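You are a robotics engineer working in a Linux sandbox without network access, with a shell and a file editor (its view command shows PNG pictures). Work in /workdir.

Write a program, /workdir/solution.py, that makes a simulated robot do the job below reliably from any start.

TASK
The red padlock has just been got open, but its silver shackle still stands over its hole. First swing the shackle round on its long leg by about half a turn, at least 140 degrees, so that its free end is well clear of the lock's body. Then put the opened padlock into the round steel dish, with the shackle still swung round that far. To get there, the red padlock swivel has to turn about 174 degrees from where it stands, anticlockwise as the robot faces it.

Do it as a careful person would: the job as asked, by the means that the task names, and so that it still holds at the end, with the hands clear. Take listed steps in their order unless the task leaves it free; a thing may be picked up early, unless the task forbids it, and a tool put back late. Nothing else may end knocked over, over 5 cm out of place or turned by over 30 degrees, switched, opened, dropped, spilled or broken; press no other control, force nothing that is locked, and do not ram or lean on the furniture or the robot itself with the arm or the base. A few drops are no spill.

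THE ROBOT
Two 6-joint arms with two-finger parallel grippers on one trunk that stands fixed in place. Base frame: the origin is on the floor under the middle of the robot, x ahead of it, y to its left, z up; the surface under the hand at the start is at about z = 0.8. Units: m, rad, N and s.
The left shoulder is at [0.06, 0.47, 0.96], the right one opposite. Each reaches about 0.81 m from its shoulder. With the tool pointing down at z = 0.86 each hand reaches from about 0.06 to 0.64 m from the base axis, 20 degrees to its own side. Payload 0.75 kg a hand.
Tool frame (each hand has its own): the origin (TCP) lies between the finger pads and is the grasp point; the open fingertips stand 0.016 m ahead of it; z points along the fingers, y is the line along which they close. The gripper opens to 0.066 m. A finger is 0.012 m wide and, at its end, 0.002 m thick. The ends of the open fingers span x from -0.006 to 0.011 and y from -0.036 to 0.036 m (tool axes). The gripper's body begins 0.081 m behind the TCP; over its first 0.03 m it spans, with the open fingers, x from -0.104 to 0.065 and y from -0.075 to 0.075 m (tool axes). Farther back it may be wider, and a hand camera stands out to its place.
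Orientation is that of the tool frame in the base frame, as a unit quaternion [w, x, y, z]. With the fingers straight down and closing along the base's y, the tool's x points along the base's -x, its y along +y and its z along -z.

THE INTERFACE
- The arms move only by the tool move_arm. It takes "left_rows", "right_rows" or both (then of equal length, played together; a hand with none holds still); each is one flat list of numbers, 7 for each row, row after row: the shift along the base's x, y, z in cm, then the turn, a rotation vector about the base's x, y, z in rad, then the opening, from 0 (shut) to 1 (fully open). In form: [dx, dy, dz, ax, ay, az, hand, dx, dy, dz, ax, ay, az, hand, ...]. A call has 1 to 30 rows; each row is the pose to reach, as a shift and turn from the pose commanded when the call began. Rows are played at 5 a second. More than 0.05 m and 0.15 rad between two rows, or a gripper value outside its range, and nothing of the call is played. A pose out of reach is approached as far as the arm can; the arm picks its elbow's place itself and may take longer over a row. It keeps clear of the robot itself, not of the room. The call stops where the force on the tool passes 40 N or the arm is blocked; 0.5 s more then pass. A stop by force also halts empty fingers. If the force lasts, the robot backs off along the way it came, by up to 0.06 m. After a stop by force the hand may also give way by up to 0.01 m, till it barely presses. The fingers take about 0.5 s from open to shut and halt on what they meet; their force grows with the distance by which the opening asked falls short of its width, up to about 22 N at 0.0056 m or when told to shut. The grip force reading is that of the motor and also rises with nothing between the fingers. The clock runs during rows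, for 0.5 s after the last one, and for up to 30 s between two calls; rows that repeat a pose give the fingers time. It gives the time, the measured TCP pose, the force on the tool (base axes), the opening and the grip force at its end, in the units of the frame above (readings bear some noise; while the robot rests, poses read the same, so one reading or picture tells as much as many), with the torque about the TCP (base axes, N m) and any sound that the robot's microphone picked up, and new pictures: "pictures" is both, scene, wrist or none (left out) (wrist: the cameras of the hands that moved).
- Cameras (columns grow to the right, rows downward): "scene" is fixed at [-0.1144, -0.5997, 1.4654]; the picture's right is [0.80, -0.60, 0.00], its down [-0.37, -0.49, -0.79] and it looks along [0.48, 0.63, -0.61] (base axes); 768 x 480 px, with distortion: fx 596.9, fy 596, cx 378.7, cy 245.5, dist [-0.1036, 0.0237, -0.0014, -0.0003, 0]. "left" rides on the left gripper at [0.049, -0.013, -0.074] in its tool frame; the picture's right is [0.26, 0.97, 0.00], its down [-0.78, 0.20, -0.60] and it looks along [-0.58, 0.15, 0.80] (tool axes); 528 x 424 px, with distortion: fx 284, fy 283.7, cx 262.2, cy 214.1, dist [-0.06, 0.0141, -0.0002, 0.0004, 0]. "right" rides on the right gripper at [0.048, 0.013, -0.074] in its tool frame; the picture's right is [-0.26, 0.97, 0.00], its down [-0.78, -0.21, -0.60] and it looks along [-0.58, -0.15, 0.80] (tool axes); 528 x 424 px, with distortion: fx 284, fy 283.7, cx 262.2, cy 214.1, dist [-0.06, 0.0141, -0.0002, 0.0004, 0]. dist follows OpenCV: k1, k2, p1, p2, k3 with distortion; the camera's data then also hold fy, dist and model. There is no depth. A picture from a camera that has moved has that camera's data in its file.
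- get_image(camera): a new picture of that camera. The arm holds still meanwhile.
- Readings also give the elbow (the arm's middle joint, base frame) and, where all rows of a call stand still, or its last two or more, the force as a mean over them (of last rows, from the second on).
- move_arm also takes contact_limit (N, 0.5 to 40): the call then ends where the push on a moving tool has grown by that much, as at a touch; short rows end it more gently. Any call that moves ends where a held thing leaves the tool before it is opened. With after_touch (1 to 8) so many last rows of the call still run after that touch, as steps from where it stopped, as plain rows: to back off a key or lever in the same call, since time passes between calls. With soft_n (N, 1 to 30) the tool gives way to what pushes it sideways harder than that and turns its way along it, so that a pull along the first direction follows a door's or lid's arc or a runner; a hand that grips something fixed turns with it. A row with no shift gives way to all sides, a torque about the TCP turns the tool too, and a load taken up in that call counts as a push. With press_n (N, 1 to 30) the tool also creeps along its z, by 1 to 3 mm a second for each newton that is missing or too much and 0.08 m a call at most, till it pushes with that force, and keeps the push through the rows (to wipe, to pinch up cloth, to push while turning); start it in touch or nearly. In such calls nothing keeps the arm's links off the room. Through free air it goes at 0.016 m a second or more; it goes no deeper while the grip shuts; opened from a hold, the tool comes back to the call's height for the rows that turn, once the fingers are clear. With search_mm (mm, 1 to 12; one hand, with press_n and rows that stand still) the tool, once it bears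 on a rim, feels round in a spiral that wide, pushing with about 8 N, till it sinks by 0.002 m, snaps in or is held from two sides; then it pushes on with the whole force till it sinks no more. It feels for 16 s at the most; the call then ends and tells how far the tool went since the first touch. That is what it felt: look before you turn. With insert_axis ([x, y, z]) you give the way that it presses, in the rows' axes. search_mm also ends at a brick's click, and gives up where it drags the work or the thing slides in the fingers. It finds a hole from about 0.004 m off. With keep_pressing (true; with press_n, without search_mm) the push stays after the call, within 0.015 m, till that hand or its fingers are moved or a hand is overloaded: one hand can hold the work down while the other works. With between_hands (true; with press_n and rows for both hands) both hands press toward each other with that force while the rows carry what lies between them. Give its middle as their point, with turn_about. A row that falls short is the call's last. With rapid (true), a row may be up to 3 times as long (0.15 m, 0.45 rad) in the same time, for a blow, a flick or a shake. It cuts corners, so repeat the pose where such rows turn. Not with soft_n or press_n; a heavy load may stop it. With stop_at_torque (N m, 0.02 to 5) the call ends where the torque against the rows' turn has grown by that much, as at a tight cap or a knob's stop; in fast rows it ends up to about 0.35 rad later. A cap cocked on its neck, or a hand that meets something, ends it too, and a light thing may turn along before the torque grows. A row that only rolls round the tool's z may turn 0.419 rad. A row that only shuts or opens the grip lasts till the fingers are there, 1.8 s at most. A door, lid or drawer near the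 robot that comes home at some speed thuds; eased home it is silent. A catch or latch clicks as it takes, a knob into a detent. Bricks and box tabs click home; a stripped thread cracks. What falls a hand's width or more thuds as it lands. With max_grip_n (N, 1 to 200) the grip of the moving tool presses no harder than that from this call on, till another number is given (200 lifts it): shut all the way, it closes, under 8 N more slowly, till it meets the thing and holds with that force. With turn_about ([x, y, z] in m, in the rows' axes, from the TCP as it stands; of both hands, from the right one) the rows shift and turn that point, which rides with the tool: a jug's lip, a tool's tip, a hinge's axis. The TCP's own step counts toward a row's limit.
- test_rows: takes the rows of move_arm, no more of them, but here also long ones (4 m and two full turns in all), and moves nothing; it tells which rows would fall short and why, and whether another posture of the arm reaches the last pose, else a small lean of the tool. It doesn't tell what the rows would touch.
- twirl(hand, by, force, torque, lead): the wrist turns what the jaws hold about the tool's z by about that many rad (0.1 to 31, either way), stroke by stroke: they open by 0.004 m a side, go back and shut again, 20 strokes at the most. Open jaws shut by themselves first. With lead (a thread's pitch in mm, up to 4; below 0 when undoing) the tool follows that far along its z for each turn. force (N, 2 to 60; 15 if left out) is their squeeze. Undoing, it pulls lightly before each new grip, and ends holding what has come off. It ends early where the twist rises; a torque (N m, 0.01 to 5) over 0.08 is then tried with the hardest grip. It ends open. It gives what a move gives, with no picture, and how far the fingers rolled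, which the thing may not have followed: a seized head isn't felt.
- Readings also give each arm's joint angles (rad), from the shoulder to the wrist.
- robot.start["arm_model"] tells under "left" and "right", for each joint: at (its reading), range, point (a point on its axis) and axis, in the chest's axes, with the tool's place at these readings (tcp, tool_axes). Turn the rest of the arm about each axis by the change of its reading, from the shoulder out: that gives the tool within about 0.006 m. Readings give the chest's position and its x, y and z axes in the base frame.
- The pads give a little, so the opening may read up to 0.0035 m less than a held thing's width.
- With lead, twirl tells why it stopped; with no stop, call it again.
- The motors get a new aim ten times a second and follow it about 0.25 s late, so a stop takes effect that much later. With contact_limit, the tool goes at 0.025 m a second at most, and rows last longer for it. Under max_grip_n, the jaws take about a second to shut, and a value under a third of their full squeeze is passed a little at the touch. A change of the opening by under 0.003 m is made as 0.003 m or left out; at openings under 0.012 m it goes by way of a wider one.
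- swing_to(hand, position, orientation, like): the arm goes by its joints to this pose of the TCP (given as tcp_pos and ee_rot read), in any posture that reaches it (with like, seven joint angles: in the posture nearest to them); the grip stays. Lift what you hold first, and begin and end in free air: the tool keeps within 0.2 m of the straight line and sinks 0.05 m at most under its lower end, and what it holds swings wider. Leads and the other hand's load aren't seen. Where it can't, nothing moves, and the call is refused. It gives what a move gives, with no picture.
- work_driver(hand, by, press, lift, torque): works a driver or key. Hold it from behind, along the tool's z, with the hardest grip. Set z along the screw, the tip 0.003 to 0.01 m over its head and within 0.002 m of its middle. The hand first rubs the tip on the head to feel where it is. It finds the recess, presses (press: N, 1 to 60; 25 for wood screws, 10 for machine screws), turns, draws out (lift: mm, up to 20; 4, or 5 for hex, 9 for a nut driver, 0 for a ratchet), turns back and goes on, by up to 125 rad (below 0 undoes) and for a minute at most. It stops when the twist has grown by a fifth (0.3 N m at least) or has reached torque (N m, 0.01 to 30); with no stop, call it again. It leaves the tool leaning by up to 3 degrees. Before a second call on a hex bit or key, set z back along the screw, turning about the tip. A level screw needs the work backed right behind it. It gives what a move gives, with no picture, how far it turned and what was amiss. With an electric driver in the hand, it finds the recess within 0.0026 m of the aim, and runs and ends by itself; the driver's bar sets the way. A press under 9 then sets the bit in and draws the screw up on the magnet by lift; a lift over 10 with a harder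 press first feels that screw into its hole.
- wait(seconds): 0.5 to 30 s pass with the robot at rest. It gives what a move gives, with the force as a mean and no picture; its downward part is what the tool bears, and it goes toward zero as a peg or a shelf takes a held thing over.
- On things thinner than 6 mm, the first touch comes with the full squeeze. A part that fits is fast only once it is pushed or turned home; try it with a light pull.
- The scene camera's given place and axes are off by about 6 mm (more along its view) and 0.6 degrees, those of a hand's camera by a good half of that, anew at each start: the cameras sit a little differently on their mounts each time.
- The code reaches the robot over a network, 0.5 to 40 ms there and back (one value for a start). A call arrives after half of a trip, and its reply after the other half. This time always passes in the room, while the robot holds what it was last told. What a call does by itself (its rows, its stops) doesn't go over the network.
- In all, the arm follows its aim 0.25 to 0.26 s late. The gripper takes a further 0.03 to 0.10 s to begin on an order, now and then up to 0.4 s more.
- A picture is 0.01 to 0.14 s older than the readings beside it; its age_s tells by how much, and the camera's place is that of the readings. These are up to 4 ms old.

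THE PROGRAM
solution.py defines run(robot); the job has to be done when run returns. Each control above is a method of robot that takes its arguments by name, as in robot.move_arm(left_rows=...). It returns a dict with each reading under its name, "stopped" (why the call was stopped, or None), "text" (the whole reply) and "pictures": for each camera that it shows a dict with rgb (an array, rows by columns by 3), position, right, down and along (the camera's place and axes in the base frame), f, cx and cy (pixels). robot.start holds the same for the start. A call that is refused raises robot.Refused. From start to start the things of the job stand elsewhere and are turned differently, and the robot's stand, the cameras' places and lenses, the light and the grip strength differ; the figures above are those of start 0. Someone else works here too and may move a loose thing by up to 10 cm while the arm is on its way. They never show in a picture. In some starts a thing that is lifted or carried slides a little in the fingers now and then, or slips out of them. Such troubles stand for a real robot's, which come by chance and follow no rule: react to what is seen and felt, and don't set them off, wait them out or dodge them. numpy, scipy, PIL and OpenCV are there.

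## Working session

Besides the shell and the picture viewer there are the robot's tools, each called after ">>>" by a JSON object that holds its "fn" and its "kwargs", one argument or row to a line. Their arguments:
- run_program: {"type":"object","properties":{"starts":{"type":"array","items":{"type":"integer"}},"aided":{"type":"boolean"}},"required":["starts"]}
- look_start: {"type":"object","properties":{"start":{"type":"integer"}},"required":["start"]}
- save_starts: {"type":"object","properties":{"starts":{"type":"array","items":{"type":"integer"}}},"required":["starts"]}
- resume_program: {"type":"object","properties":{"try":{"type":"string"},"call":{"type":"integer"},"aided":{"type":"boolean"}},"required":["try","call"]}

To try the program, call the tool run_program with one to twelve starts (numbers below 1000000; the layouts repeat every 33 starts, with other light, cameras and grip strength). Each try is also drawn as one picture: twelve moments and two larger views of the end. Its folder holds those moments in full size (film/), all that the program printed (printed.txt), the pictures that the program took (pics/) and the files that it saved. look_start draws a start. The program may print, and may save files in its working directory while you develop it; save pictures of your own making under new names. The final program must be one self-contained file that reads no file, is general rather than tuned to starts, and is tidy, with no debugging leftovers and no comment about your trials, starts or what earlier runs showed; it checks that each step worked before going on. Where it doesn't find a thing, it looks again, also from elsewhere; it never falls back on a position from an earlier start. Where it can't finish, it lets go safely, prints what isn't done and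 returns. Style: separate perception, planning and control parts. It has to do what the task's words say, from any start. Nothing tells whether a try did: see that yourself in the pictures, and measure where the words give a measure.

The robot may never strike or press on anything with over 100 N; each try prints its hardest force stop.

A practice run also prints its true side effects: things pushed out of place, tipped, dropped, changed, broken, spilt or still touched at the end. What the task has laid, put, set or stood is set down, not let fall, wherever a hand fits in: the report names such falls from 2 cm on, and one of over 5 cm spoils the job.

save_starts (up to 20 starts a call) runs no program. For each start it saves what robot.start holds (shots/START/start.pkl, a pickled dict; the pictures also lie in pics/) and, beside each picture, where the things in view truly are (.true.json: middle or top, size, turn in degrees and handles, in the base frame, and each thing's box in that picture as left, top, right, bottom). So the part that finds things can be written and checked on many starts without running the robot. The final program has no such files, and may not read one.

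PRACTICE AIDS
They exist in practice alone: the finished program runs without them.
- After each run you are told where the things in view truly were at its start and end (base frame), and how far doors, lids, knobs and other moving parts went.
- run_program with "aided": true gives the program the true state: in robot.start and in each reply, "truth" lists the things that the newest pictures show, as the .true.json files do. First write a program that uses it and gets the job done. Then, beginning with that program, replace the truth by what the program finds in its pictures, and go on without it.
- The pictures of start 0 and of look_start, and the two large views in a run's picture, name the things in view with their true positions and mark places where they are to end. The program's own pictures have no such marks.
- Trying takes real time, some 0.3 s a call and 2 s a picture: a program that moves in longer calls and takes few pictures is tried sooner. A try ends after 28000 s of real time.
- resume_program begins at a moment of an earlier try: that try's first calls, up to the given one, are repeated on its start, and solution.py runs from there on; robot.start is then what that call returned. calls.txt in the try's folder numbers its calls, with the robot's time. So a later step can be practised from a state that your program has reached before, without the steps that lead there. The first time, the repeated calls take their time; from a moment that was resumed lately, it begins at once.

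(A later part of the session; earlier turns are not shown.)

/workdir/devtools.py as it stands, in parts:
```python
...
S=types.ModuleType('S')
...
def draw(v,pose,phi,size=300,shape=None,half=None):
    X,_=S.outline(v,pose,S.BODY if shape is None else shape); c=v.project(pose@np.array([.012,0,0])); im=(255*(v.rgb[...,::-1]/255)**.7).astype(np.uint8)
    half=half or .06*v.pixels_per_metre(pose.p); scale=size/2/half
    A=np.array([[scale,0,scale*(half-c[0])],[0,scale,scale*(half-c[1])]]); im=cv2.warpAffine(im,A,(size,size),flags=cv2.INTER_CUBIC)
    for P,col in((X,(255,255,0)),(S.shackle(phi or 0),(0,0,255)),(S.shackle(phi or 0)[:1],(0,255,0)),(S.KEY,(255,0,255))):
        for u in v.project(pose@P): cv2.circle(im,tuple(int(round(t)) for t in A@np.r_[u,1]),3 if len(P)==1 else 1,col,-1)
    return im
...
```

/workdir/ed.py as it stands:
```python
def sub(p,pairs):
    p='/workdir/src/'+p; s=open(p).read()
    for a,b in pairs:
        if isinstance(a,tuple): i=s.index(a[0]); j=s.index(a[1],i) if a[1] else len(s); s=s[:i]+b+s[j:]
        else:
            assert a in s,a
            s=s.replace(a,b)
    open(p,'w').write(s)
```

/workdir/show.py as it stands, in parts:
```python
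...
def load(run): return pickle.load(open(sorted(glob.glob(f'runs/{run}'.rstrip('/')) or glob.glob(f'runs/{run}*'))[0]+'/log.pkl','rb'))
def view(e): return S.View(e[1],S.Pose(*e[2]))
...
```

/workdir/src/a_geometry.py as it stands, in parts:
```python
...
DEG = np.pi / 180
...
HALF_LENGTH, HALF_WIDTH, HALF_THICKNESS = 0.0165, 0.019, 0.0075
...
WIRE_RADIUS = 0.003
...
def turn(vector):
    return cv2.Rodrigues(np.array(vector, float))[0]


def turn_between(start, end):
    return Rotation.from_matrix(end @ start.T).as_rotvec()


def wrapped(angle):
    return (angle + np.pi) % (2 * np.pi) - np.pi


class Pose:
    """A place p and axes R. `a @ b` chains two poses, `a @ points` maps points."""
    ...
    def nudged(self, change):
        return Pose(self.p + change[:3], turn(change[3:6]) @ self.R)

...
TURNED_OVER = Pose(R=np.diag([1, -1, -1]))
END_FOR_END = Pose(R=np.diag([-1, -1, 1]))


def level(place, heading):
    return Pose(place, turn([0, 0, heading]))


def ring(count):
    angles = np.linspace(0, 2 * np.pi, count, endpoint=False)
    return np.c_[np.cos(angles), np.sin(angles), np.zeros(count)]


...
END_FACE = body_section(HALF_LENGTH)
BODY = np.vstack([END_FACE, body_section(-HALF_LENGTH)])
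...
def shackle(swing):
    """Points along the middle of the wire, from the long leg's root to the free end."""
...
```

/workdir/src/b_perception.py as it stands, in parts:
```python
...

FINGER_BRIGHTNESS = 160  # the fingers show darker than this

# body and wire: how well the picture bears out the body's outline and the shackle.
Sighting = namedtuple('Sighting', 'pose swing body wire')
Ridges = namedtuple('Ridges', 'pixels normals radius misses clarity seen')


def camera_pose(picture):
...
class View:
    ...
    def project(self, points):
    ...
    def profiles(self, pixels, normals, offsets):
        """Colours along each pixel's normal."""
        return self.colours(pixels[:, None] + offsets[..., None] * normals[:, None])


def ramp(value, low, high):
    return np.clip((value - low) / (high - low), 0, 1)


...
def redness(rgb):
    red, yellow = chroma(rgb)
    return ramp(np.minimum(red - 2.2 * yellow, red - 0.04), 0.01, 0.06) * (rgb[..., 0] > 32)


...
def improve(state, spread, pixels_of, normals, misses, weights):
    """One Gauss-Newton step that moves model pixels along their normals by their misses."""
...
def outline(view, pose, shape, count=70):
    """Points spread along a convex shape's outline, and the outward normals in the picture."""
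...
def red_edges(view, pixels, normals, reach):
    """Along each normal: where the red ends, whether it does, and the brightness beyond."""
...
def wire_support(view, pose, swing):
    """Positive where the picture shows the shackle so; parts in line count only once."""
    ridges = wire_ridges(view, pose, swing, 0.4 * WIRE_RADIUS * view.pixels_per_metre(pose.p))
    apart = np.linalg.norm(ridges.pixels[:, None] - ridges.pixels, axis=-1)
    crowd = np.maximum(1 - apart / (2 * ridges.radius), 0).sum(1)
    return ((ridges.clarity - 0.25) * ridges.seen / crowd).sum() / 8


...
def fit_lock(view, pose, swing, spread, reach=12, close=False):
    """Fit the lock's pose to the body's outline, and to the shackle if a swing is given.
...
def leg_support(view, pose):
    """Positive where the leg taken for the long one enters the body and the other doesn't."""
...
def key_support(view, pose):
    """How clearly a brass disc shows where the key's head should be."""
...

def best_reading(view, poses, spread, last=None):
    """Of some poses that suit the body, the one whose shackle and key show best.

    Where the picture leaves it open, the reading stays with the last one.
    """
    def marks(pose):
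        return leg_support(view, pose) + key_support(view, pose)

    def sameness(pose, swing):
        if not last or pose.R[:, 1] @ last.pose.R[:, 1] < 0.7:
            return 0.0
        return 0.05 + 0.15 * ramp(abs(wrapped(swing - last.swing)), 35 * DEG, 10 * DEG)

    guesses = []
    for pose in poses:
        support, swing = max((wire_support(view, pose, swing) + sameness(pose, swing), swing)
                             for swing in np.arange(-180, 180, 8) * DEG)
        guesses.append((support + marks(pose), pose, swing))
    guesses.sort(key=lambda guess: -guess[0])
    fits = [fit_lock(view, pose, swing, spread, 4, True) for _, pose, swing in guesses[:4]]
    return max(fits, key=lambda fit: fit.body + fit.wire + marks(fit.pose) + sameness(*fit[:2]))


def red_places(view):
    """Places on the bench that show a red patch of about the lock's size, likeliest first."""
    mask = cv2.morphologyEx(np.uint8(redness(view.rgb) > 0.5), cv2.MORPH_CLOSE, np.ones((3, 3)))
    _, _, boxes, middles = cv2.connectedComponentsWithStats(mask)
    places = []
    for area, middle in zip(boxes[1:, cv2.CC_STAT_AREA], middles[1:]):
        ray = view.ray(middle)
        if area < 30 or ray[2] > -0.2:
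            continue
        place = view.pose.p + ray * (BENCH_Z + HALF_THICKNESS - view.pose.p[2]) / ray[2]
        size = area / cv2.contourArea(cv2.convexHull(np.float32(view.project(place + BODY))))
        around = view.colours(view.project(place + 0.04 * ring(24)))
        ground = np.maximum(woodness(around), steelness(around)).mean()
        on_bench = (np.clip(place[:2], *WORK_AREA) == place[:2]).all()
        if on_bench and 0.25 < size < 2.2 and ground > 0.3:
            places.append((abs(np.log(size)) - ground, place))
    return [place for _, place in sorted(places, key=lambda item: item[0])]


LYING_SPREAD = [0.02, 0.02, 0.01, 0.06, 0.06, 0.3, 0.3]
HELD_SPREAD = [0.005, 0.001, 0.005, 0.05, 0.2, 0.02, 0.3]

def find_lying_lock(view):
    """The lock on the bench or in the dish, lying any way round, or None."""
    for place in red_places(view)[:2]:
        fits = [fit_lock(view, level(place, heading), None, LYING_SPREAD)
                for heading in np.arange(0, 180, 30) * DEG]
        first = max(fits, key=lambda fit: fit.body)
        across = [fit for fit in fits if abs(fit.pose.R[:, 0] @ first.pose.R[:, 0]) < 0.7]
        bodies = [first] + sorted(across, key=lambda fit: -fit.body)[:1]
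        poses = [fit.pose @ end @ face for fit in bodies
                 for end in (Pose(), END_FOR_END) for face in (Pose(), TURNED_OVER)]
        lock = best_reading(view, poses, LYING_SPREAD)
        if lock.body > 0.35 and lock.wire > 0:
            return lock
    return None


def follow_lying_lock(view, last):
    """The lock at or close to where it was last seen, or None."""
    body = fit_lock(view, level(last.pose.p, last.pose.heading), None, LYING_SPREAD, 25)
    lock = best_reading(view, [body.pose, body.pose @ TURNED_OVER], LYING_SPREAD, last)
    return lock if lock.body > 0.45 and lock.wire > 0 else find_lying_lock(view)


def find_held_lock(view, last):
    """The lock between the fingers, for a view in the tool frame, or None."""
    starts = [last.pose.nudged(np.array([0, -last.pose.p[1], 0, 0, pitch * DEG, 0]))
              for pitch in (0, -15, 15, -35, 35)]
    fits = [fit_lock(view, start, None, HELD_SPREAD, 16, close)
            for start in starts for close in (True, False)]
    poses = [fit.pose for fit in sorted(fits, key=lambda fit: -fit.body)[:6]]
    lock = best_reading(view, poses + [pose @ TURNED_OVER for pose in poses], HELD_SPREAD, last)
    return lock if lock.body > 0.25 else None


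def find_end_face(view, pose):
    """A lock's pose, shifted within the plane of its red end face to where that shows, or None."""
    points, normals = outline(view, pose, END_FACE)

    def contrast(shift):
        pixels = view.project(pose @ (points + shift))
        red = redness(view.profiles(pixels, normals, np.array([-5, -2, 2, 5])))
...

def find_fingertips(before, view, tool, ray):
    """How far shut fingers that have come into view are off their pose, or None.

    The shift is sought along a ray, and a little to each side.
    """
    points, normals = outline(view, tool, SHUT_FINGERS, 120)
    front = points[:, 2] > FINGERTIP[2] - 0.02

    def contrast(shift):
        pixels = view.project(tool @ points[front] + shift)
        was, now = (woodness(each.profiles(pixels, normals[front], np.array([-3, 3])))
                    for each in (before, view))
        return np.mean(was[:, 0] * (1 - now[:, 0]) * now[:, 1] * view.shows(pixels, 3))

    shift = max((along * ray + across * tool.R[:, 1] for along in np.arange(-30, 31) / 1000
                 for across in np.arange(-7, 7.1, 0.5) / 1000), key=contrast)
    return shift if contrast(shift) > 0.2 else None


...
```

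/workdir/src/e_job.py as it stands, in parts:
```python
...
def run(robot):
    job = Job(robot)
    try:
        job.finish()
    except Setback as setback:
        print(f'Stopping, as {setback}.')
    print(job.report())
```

View /workdir/v/a.png

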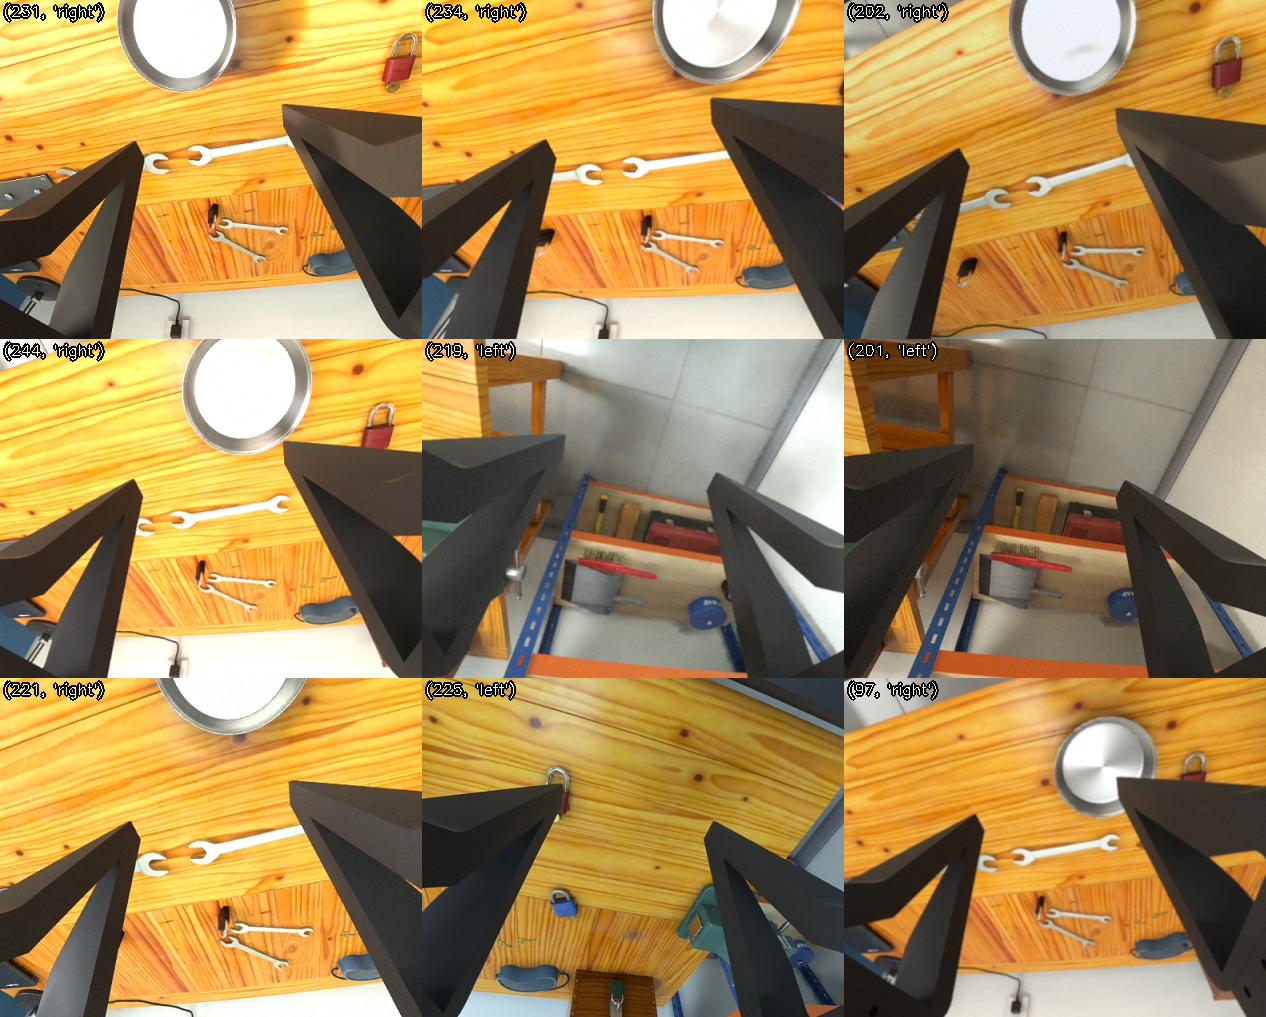

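```bash
cd /workdir; cp -r src v/src_before6; python - <<'E'
from ed import sub
sub('a_geometry.py',[("END_FOR_END = Pose(R=np.diag([-1, -1, 1]))\n","END_FOR_END = Pose(R=np.diag([-1, -1, 1]))\nON_EDGE = Pose(R=turn([90 * DEG, 0, 0]))\n"),
("def ring(count):",'''def is_on_edge(pose):
    return abs(pose.R[2, 1]) > 0.7


def ways_round(pose):
    """The poses of the lock in which its body takes up the same room."""
    return [pose @ end @ face for end in (Pose(), END_FOR_END) for face in (Pose(), TURNED_OVER)]


def ring(count):''')])
sub('b_perception.py',[
(("def best_reading(","def red_places("),'''def rests_on_body(pose, swing):
    """Whether the shackle stays above the surface that the body lies on."""
    return (pose @ shackle(swing))[:, 2].min() > (pose @ BODY)[:, 2].min() - WIRE_RADIUS


def best_reading(view, poses, spread, last=None, possible=lambda pose, swing: True):
    """Of some poses that suit the body, the one whose shackle and key show best.

    Where the picture leaves it open, the reading stays with the last one.
    """
    def marks(pose):
        return leg_support(view, pose) + key_support(view, pose)

    def sameness(pose, swing):
        if not last or np.trace(pose.R.T @ last.pose.R) < 1:
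            return 0.0
        return 0.05 + 0.15 * ramp(abs(wrapped(swing - last.swing)), 35 * DEG, 10 * DEG)

    guesses = []
    for pose in poses:
        support, swing = max((wire_support(view, pose, swing) + sameness(pose, swing), swing)
                             for swing in SWINGS if possible(pose, swing))
        guesses.append((support + marks(pose), pose, swing))
    guesses.sort(key=lambda guess: -guess[0])
    fits = [fit_lock(view, pose, swing, spread, 4, True) for _, pose, swing in guesses[:4]]
    return max(fits, key=lambda fit: fit.body + fit.wire + marks(fit.pose) + sameness(*fit[:2]))


'''),
(("LYING_SPREAD = [","def find_fingertips("),'''def find_lying_lock(view):
    """The lock on the bench or in the dish, lying any way round or on its edge, or None."""
    def reading(stance):
        fits = [fit_lock(view, level(place, heading) @ stance, None, LYING_SPREAD)
                for heading in np.arange(0, 180, 30) * DEG]
        first = max(fits, key=lambda fit: fit.body)
        across = [fit for fit in fits if abs(fit.pose.R[:, 0] @ first.pose.R[:, 0]) < 0.7]
        bodies = [first] + sorted(across, key=lambda fit: -fit.body)[:1]
        poses = [pose for fit in bodies for pose in ways_round(fit.pose)]
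        return best_reading(view, poses, LYING_SPREAD, None, rests_on_body)

    for place in red_places(view)[:2]:
        flat = reading(Pose())
        sight = view.pose.p - place
        place = place + sight / sight[2] * (HALF_WIDTH - HALF_THICKNESS)
        standing = reading(ON_EDGE)
        lock = standing if standing.body > flat.body + 0.1 else flat
        if lock.body > 0.35 and lock.wire > 0:
            return lock
    return None


def follow_lying_lock(view, last):
    """The lock at or close to where it was last seen, or None."""
    start = level(last.pose.p, last.pose.heading) @ (ON_EDGE if is_on_edge(last.pose) else Pose())
    body = fit_lock(view, start, None, LYING_SPREAD, 25)
    lock = best_reading(view, ways_round(body.pose), LYING_SPREAD, last, rests_on_body)
    return lock if lock.body > 0.45 and lock.wire > 0 else find_lying_lock(view)


def find_held_lock(view, last):
    """The lock between the fingers, for a view in the tool frame, or None."""
    starts = [last.pose.nudged(np.array([0, -last.pose.p[1], 0, 0, pitch * DEG, 0]))
              for pitch in (0, -15, 15, -35, 35)]
    fits = [fit_lock(view, start, None, HELD_SPREAD, 16, close)
            for start in starts for close in (True, False)]
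    poses = [pose for fit in sorted(fits, key=lambda fit: -fit.body)[:6]
             for pose in ways_round(fit.pose)]
    lock = best_reading(view, poses, HELD_SPREAD, last)
    return lock if lock.body > 0.25 else None


def find_end_face(view, pose):
    """A lock's pose, shifted within the plane of its red end face to where that shows, or None."""
    points, normals = outline(view, pose, END_FACE)

    def contrast(shift):
        pixels = view.project(pose @ (points + shift))
        red = redness(view.profiles(pixels, normals, np.array([-5, -2, 2, 5])))
        return (red @ [1, 1, -1, -1]).mean()

    across = np.arange(-34, 35) / 1000
    shift = max(product([0], across, across), key=contrast)
    return pose @ Pose(shift) if contrast(shift) > 0.4 else None


def find_swing(view, pose):
    """The swing of a lock whose end face shows at about a pose, or None."""
    state = np.zeros(6)

    def pixels_of(state):
        return view.project(pose @ Pose().nudged(state) @ points)

    for reach in (6, 4, 3, 2):
        points, normals = outline(view, pose @ Pose().nudged(state), END_FACE)
        misses, found, _ = red_edges(view, pixels_of(state), normals, reach)
        weights = 0.6 * found / (1 + (misses / (0.7 + reach / 3)) ** 2)
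        state = improve(state, END_SPREAD, pixels_of, normals, misses, weights)
    pose = pose @ Pose().nudged(state)
    support, swing = max((wire_support(view, pose, swing), swing)
                         for swing in np.arange(-180, 180, 2) * DEG)
    return swing if support > 0.2 else None


'''),
("FINGER_BRIGHTNESS = 160  # the fingers show darker than this\n",'''FINGER_BRIGHTNESS = 160  # the fingers show darker than this
SWINGS = np.arange(-180, 180, 8) * DEG
# How far a fit may stray from its start: in place, in turn and in swing.
LYING_SPREAD = [0.02, 0.02, 0.01, 0.06, 0.06, 0.3, 0.3]
HELD_SPREAD = [0.005, 0.001, 0.005, 0.05, 0.2, 0.02, 0.3]
END_SPREAD = [0.01, 0.005, 0.005, 0.1, 0.01, 0.01]
'''),
])
E
cat > t28.py <<'E'
from show import *
import sys
for f in sorted(glob.glob('runs/01[3-9]_*/log.pkl'))[int(sys.argv[1])::2]:
    log=pickle.load(open(f,'rb')); phi=None; o=[]
    for i,e in enumerate(log):
        if e[0]=='find_held_lock' and e[4] is not None: phi=e[4][2]
        if e[0]=='find_end_face' and e[4] is not None and log[i-1][0]=='find_end_face':
            v=view(e); P=S.Pose(*e[4]); b=S.find_swing(v,P)
            ph=np.arange(-180,180,3)*S.DEG; sup=np.array([S.wire_support(v,P,p) for p in ph]); r=ph[sup.argmax()]; far=sup[np.abs(S.wrapped(ph-r))>.7].max()
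            o.append('[%d] H%.0f raw%.0f(%.2f/%.2f) P%s'%(i,phi/S.DEG,r/S.DEG,sup.max(),far,None if b is None else round(b/S.DEG)))
    print(f.split('/')[1],'  '.join(o))
E
(python t28.py 0 > v/o0.txt &  python t28.py 1 > v/o1.txt; wait); sort v/o0.txt v/o1.txt
```

```text
013_start11 [20] H-3 raw3(0.56/0.46) P4
013_start13 [10] H-13 raw12(0.55/0.29) P8
013_start15 [10] H-10 raw3(0.53/0.35) P-2
013_start16 [10] H-2 raw0(0.58/0.35) P-2
013_start17 [10] H-9 raw-15(0.59/0.28) P-6
013_start8 [10] H-13 raw6(0.58/0.33) P2
014_start18 [10] H-8 raw-3(0.55/0.20) P-4
014_start19 [18] H-10 raw-6(0.55/0.36) P-20
014_start20 [10] H-2 raw6(0.56/0.26) P6
014_start21 [10] H-10 raw-3(0.55/0.21) P-6
014_start22 [24] H-2 raw3(0.59/0.29) P0
014_start23 [17] H-14 raw-12(0.57/0.34) P-4
014_start24 [11] H-2 raw6(0.59/0.35) P8
014_start25 [10] H-11 raw12(0.56/0.34) P-4
015_start0 [29] H-10 raw-27(0.54/0.37) P-22
015_start26 [10] H-11 raw6(0.56/0.25) P6
015_start27 
015_start28 [33] H-10 raw-15(0.57/0.21) P8
015_start29 [10] H-10 raw9(0.55/0.27) P10
015_start30 [10] H-14 raw3(0.55/0.29) P8
015_start31 [10] H-3 raw-9(0.56/0.32) P0
015_start32 [10] H-4 raw-9(0.56/0.29) P-4
017_start27 [10] H-1 raw-3(0.56/0.44) P8
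017_start57 [10] H-1 raw3(0.56/0.30) P6
017_start60 [17] H-9 raw0(0.55/0.43) P2
017_start61 [10] H0 raw-9(0.56/0.28) P6
017_start62 [10] H-9 raw12(0.57/0.33) P12
017_start93 [14] H0 raw3(0.55/0.37) P4
018_start37 [12] H-5 raw9(0.55/0.25) P6
018_start40 [11] H-0 raw0(0.58/0.39) P2
018_start43 [11] H-3 raw3(0.54/0.21) P4
018_start49 [11] H-3 raw3(0.58/0.28) P2
018_start50 [11] H-8 raw0(0.54/0.16) P6
018_start64 [11] H-2 raw-3(0.56/0.28) P-6
019_start70 [27] H-6 raw-12(0.59/0.40) P-10
019_start73 [11] H1 raw0(0.59/0.39) P0  [28] H157 raw159(0.52/0.52) P158  [45] H42 raw6(0.55/0.34) P4  [61] H177 raw-177(0.49/0.34) P178  [85] H172 raw-180(0.59/0.44) P-176  [102] H172 raw-180(0.57/0.38) P-176  [119] H172 raw-180(0.59/0.42) P-176  [136] H86 raw3(0.42/0.34) P2  [151] H157 raw165(0.53/0.47) P156  [175] H169 raw-177(0.59/0.41) P-176  [192] H68 raw0(0.38/0.37) P0  [196] H72 raw54(0.26/0.22) P-74
019_start76 [11] H-10 raw3(0.56/0.23) P12  [35] H106 raw120(0.49/0.31) P120  [52] H161 raw174(0.53/0.22) P168  [69] H164 raw-180(0.59/0.23) P172  [90] H168 raw-180(0.55/0.19) P176  [107] H170 raw-174(0.58/0.21) P178
019_start82 [31] H-3 raw9(0.58/0.29) P8  [48] H93 raw6(0.52/0.29) P2  [52] H99 raw6(0.52/0.32) P2  [68] H171 raw174(0.43/0.27) P174  [92] H174 raw174(0.51/0.46) P170  [109] H172 raw-180(0.54/0.43) P-180
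019_start83 [12] H-15 raw12(0.50/0.20) P12  [36] H163 raw159(0.54/0.29) P164  [53] H162 raw159(0.54/0.30) P162  [70] H165 raw162(0.55/0.25) P166  [87] H166 raw171(0.57/0.26) P168  [104] H91 raw174(0.57/0.29) P170  [108] H91 raw171(0.53/0.21) P170  [112] H91 raw171(0.56/0.23) P172  [116] H91 raw177(0.52/0.25) P176  [133] H167 raw-180(0.50/0.48) P170  [150] H176 raw174(0.54/0.31) P-172  [167] H168 raw177(0.57/0.33) P-178  [184] H174 raw171(0.58/0.31) P-172
019_start97 
```

```bash
cd /workdir; python - <<'E'
from ed import sub
sub('b_perception.py',[("def find_swing(view, pose):\n    \"\"\"The swing of a lock whose end face shows at about a pose, or None.\"\"\"","def find_swing(view, pose, expected):\n    \"\"\"The swing of a lock whose end face shows at about a pose.\n\n    Seen along its axis the swing has no mirror image that looks the same.\n    \"\"\""),
(("    support, swing = max((wire_support(view, pose, swing), swing)\n                         for swing in np.arange(-180, 180, 2)","def find_fingertips"),'''    return max(np.arange(-180, 180, 2) * DEG, key=lambda swing: (
        wire_support(view, pose, swing) + 0.15 * (abs(wrapped(swing - expected)) < 60 * DEG)))


''')])
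E
cat > t29.py <<'E'
from show import *
import sys
pat=sys.argv[2] if len(sys.argv)>2 else '01[4-9]_*'
n=0;out=[]
for f in sorted(glob.glob(f'runs/{pat}/log.pkl'))[int(sys.argv[1])::2]:
    log=pickle.load(open(f,'rb')); run=f.split('/')[1]
    for i,e in enumerate(log[:110]):
        if e[0] not in('find_held_lock','follow_lying_lock','find_lying_lock'): continue
        v=view(e); r=getattr(S,e[0])(v,*[sight(x) for x in e[3]]); n+=1
        o=None if e[4] is None else sight(e[4])
        d=lambda s:'None' if s is None else 'x%s z%s phi%.0f b%.2f w%.2f'%(s.pose.R[:,0].round(1),s.pose.R[:,2].round(1),s.swing/S.DEG,s.body,s.wire)
        if (r is None)!=(o is None) or r is not None and (np.linalg.norm(S.turn_between(r.pose.R,o.pose.R))>.2 or abs(S.wrapped(r.swing-o.swing))>.3):
            print(run,i,e[0][:10],'|',d(o),'->',d(r),flush=True)
            if r is not None: out.append((f'{run[1:3]}/{run[9:]}/{i} {r.swing/S.DEG:.0f}'+'ud'[int(r.pose.R[2,2]<0)]+'E'*int(S.is_on_edge(r.pose)),draw(v,r.pose,r.swing,165)))
print(n); pickle.dump(out,open(f'v/ch{sys.argv[1]}.pkl','wb'))
E
(python t29.py 0 > v/o0.txt &  python t29.py 1 > v/o1.txt; wait); sort -s -k1,1 v/o0.txt v/o1.txt | cut -c1-200
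```

```text
018_start37 42 find_lying | x[ 1.  -0.3  0.1] z[-0.   0.2  1. ] phi-107 b0.63 w0.42 -> x[ 1.  -0.3  0. ] z[0.  0.2 1. ] phi119 b0.66 w0.37
018_start64 16 find_lying | None -> x[ 1.  -0.2 -0. ] z[0.2 1.  0.2] phi-145 b0.43 w0.23
019_start70 33 find_lying | x[-0.1  1.  -0.1] z[0.1 0.1 1. ] phi-97 b0.47 w0.96 -> x[-0.  1. -0.] z[1. 0. 0.] phi101 b0.70 w0.95
019_start70 34 follow_lyi | None -> x[-0.  1. -0.] z[1.  0.  0.1] phi80 b0.66 w0.38
019_start70 38 find_lying | x[-0.   1.  -0.1] z[-0.   0.1  1. ] phi-91 b0.44 w0.95 -> x[-0.  1. -0.] z[1. 0. 0.] phi101 b0.70 w0.96
019_start70 39 follow_lyi | None -> x[-0.  1.  0.] z[-1. -0.  0.] phi-87 b0.97 w0.98
019_start70 43 find_lying | None -> x[-0.1  1.   0. ] z[1.  0.1 0.2] phi97 b0.87 w0.82
019_start70 45 find_lying | x[-0.  1.  0.] z[-0.1  0.  -1. ] phi11 b0.47 w0.84 -> x[-0.  1. -0.] z[1. 0. 0.] phi101 b0.69 w0.95
019_start70 46 follow_lyi | None -> x[ 0. -1.  0.] z[-1.  -0.  -0.1] phi-15 b0.60 w0.20
019_start70 49 find_lying | None -> x[-0.  1. -0.] z[1.  0.  0.1] phi89 b0.67 w0.65
019_start70 52 find_lying | None -> x[-0.1  1.   0. ] z[1.  0.1 0.2] phi98 b0.79 w0.77
019_start70 55 follow_lyi | None -> x[-0.  1. -0.] z[-1. -0.  0.] phi-16 b0.81 w0.38
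019_start70 58 find_lying | x[ 0.1  1.  -0.2] z[-0.  -0.2 -1. ] phi12 b0.46 w0.86 -> x[-0.  1. -0.] z[1. 0. 0.] phi101 b0.70 w0.94
019_start70 59 follow_lyi | None -> x[-0.  1. -0.] z[ 1.   0.  -0.1] phi16 b0.69 w0.36
019_start70 63 find_lying | x[-0.  1.  0.] z[-0.1  0.  -1. ] phi11 b0.47 w0.86 -> x[-0.  1. -0.] z[1. 0. 0.] phi100 b0.69 w0.95
019_start70 64 follow_lyi | None -> x[-0.  1. -0.] z[1.  0.  0.1] phi79 b0.54 w0.30
019_start70 67 find_lying | None -> x[-0.  1. -0.] z[1.  0.  0.1] phi89 b0.70 w0.60
019_start70 69 find_lying | None -> x[-0.1  1.   0. ] z[1.  0.1 0.2] phi101 b0.84 w0.76
019_start70 72 follow_lyi | None -> x[ 0. -1. -0.] z[-1. -0. -0.] phi-16 b0.57 w0.28
019_start70 75 find_lying | None -> x[-0.  1. -0.] z[1.  0.  0.1] phi86 b0.67 w0.60
019_start70 77 find_lying | x[ 0.1  1.  -0.2] z[-0.  -0.2 -1. ] phi14 b0.50 w0.84 -> x[-0.  1. -0.] z[1. 0. 0.] phi101 b0.71 w0.94
019_start70 78 follow_lyi | None -> x[-0.  1. -0.] z[ 1.  0. -0.] phi14 b0.76 w0.34
019_start70 82 find_lying | x[ 0.   1.  -0.1] z[-0.1 -0.1 -1. ] phi10 b0.49 w0.94 -> x[-0.  1. -0.] z[1. 0. 0.] phi101 b0.70 w0.95
019_start70 83 follow_lyi | None -> x[-0.   1.  -0.1] z[1.  0.  0.1] phi77 b0.60 w0.39
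019_start70 86 find_lying | None -> x[-0.  1. -0.] z[1.  0.  0.1] phi89 b0.69 w0.65
019_start70 89 find_lying | None -> x[-0.1  1.   0. ] z[1.  0.1 0.3] phi103 b0.80 w0.76
019_start70 92 follow_lyi | None -> x[-0.  1.  0.] z[ 1.  -0.   0.1] phi86 b0.94 w1.05
019_start70 95 find_lying | x[ 0.1  1.  -0.1] z[-0.  -0.2 -1. ] phi14 b0.49 w0.84 -> x[-0.  1. -0.] z[1. 0. 0.] phi101 b0.70 w0.94
019_start70 96 follow_lyi | None -> x[-0.  1. -0.] z[ 1.  0. -0.] phi15 b0.71 w0.36
019_start73 37 follow_lyi | x[-0. -1.  0.] z[-0.  0.  1.] phi50 b0.77 w0.12 -> x[ 0.  1. -0.] z[-0.  0.  1.] phi-174 b0.77 w0.06
019_start73 38 follow_lyi | x[-0.  -1.   0.1] z[-0.   0.1  1. ] phi46 b0.77 w0.01 -> x[ 0.   1.  -0.1] z[-0.   0.1  1. ] phi160 b0.77 w0.13
019_start73 39 follow_lyi | x[-0.  -1.   0.1] z[-0.   0.1  1. ] phi50 b0.76 w0.21 -> x[ 0.   1.  -0.1] z[-0.   0.1  1. ] phi157 b0.76 w0.15
019_start73 40 follow_lyi | x[ 0. -1.  0.] z[-0.  0.  1.] phi46 b0.67 w0.21 -> x[-0.  1. -0.] z[-0.  0.  1.] phi165 b0.67 w0.23
019_start73 41 find_held_ | x[ 1.   0.  -0.1] z[-0.1 -0.  -1. ] phi50 b0.51 w0.17 -> x[-1.  -0.   0.1] z[-0.1 -0.  -1. ] phi121 b0.51 w0.30
019_start73 43 find_held_ | x[ 1.   0.  -0.1] z[-0.1 -0.  -1. ] phi42 b0.57 w-0.04 -> x[-1.  -0.   0.1] z[-0.1 -0.  -1. ] phi169 b0.56 w0.43
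019_start73 48 follow_lyi | x[-0.  -1.   0.1] z[-0.   0.1  1. ] phi32 b0.83 w0.01 -> x[ 0.   1.  -0.1] z[-0.   0.1  1. ] phi174 b0.83 w0.67
019_start73 75 find_lying | x[ 1. -0.  0.] z[-0.  0.  1.] phi-118 b0.67 w0.79 -> x[ 1. -0.  0.] z[-0.  0.  1.] phi-177 b0.64 w0.70
019_start73 77 follow_lyi | x[ 1. -0.  0.] z[-0.  0.  1.] phi-116 b0.70 w0.03 -> x[ 1. -0. -0.] z[0. 0. 1.] phi90 b0.70 w0.09
019_start73 92 find_lying | x[ 1. -0.  0.] z[-0.  0.  1.] phi-121 b0.66 w0.80 -> x[ 1. -0.  0.] z[-0.  0.  1.] phi-175 b0.63 w0.71
019_start73 94 follow_lyi | x[ 1. -0. -0.] z[0. 0. 1.] phi-116 b0.70 w0.05 -> x[ 1. -0. -0.] z[0. 0. 1.] phi90 b0.70 w0.13
019_start73 109 find_lying | x[ 1. -0.  0.] z[-0.  0.  1.] phi-118 b0.70 w0.70 -> x[ 1. -0.  0.] z[-0.  0.  1.] phi-179 b0.66 w0.62
019_start76 27 follow_lyi | x[ 0.9 -0.4  0. ] z[-0.1 -0.1  1. ] phi-110 b0.67 w0.33 -> x[-1.   0.1  0. ] z[0.  0.2 1. ] phi27 b0.51 w0.13
019_start76 42 find_lying | x[ 0.9 -0.3 -0. ] z[-0.1 -0.3  1. ] phi-110 b0.57 w0.46 -> x[ 0.9 -0.3 -0. ] z[-0.1 -0.3  1. ] phi144 b0.70 w0.37
019_start76 44 follow_lyi | x[ 0.9 -0.4  0. ] z[-0.  -0.1  1. ] phi-141 b0.83 w0.49 -> x[ 0.9 -0.4  0. ] z[-0.  -0.1  1. ] phi160 b0.81 w0.43
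019_start76 59 find_lying | x[ 0.9 -0.4  0. ] z[-0.1 -0.1  1. ] phi-119 b0.77 w0.67 -> x[ 0.9 -0.4  0. ] z[-0.1 -0.1  1. ] phi170 b0.76 w0.65
019_start76 80 find_lying | x[ 0.9 -0.4  0. ] z[-0.1 -0.3  1. ] phi-117 b0.61 w0.56 -> x[ 0.9 -0.3 -0. ] z[-0.1 -0.3  1. ] phi153 b0.74 w0.47
019_start76 82 follow_lyi | x[ 0.9 -0.4 -0. ] z[-0.  -0.1  1. ] phi-148 b0.76 w0.29 -> x[ 0.9 -0.4  0. ] z[-0.  -0.1  1. ] phi176 b0.76 w0.33
019_start76 97 find_lying | x[ 0.9 -0.4 -0. ] z[-0.1 -0.3  1. ] phi-123 b0.56 w0.63 -> x[ 0.9 -0.4 -0. ] z[-0.1 -0.3  0.9] phi156 b0.71 w0.56
019_start82 40 follow_lyi | x[ 0. -1. -0.] z[ 0. -0.  1.] phi84 b0.81 w0.13 -> x[-0.  1.  0.] z[ 0. -0.  1.] phi127 b0.81 w0.10
019_start82 41 follow_lyi | x[ 0.  -1.  -0.1] z[ 0.  -0.1  1. ] phi82 b0.77 w0.12 -> x[-0.   1.   0.1] z[-0.  -0.1  1. ] phi125 b0.77 w0.16
019_start82 42 follow_lyi | x[ 0. -1.  0.] z[-0.  0.  1.] phi72 b0.76 w0.13 -> x[-0.  1. -0.] z[-0.  0.  1.] phi126 b0.76 w0.18
019_start82 43 follow_lyi | x[ 0. -1.  0.] z[-0.  0.  1.] phi75 b0.63 w0.27 -> x[-0.  1. -0.] z[-0.  0.  1.] phi144 b0.63 w0.27
019_start82 44 find_held_ | x[ 1.   0.  -0.1] z[-0.1  0.  -1. ] phi74 b0.64 w0.17 -> x[-1.  -0.   0.1] z[-0.1  0.  -1. ] phi119 b0.64 w0.24
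019_start82 46 find_held_ | x[ 1.   0.  -0.1] z[-0.1 -0.  -1. ] phi93 b0.61 w0.04 -> x[-1.  -0.   0.1] z[-0.1 -0.  -1. ] phi165 b0.59 w0.48
019_start82 50 find_held_ | x[ 1.   0.  -0.1] z[-0.1 -0.1 -1. ] phi99 b0.56 w0.05 -> x[-1.  -0.   0.1] z[-0.1 -0.1 -1. ] phi165 b0.54 w0.49
019_start82 54 find_held_ | x[ 0.9 -0.  -0.5] z[-0.5 -0.1 -0.9] phi102 b0.50 w0.09 -> x[-0.9 -0.   0.5] z[-0.5 -0.1 -0.9] phi166 b0.49 w0.29
019_start82 55 follow_lyi | x[-0.7 -0.7 -0. ] z[-0. -0.  1.] phi112 b0.84 w0.08 -> x[0.7 0.7 0. ] z[-0. -0.  1.] phi168 b0.87 w0.76
019_start82 82 find_lying | x[ 0.  1. -0.] z[0. 0. 1.] phi-66 b0.73 w0.71 -> x[ 0.  1. -0.] z[0. 0. 1.] phi-174 b0.74 w0.74
019_start82 99 find_lying | x[ 1. -0.  0.] z[-0. -0.  1.] phi-120 b0.69 w0.71 -> x[ 1. -0.  0.] z[-0. -0.  1.] phi-178 b0.67 w0.68
019_start83 26 find_lying | x[ 0.9 -0.4  0. ] z[-0.1 -0.1  1. ] phi-100 b0.71 w0.62 -> x[ 0.9 -0.4  0. ] z[-0.1 -0.1  1. ] phi149 b0.73 w0.50
019_start83 28 follow_lyi | x[ 0.9 -0.4  0.1] z[-0.1  0.   1. ] phi-91 b0.76 w0.17 -> x[ 0.9 -0.4  0.1] z[-0.1  0.   1. ] phi108 b0.76 w0.25
019_start83 43 find_lying | x[ 0.9 -0.4  0. ] z[-0. -0.  1.] phi-104 b0.69 w0.64 -> x[ 0.9 -0.4  0. ] z[-0. -0.  1.] phi163 b0.69 w0.60
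019_start83 45 follow_lyi | x[ 0.9 -0.4  0.1] z[-0.1  0.   1. ] phi-91 b0.73 w0.14 -> x[ 0.9 -0.4  0.1] z[-0.1  0.   1. ] phi103 b0.73 w0.20
019_start83 60 find_lying | x[ 0.9 -0.4  0.1] z[-0.1 -0.   1. ] phi-111 b0.66 w0.66 -> x[ 0.9 -0.4  0. ] z[-0. -0.  1.] phi166 b0.64 w0.61
019_start83 62 follow_lyi | x[ 0.9 -0.4  0.1] z[-0.  0.  1.] phi-100 b0.76 w0.15 -> x[ 0.9 -0.4  0.1] z[-0.1  0.   1. ] phi173 b0.76 w0.23
019_start83 77 find_lying | x[ 0.9 -0.4  0. ] z[-0.1 -0.1  1. ] phi-115 b0.56 w0.56 -> x[ 0.9 -0.4  0. ] z[-0.1 -0.1  1. ] phi160 b0.66 w0.49
019_start83 79 follow_lyi | x[ 0.9 -0.4  0. ] z[-0.  0.  1.] phi-89 b0.76 w0.21 -> x[ 0.9 -0.4  0. ] z[-0.  0.  1.] phi110 b0.76 w0.29
019_start83 94 find_lying | x[ 0.9 -0.4  0. ] z[-0.1 -0.1  1. ] phi-112 b0.77 w0.43 -> x[ 0.9 -0.4  0. ] z[-0.1 -0.1  1. ] phi156 b0.74 w0.35
463
480
```

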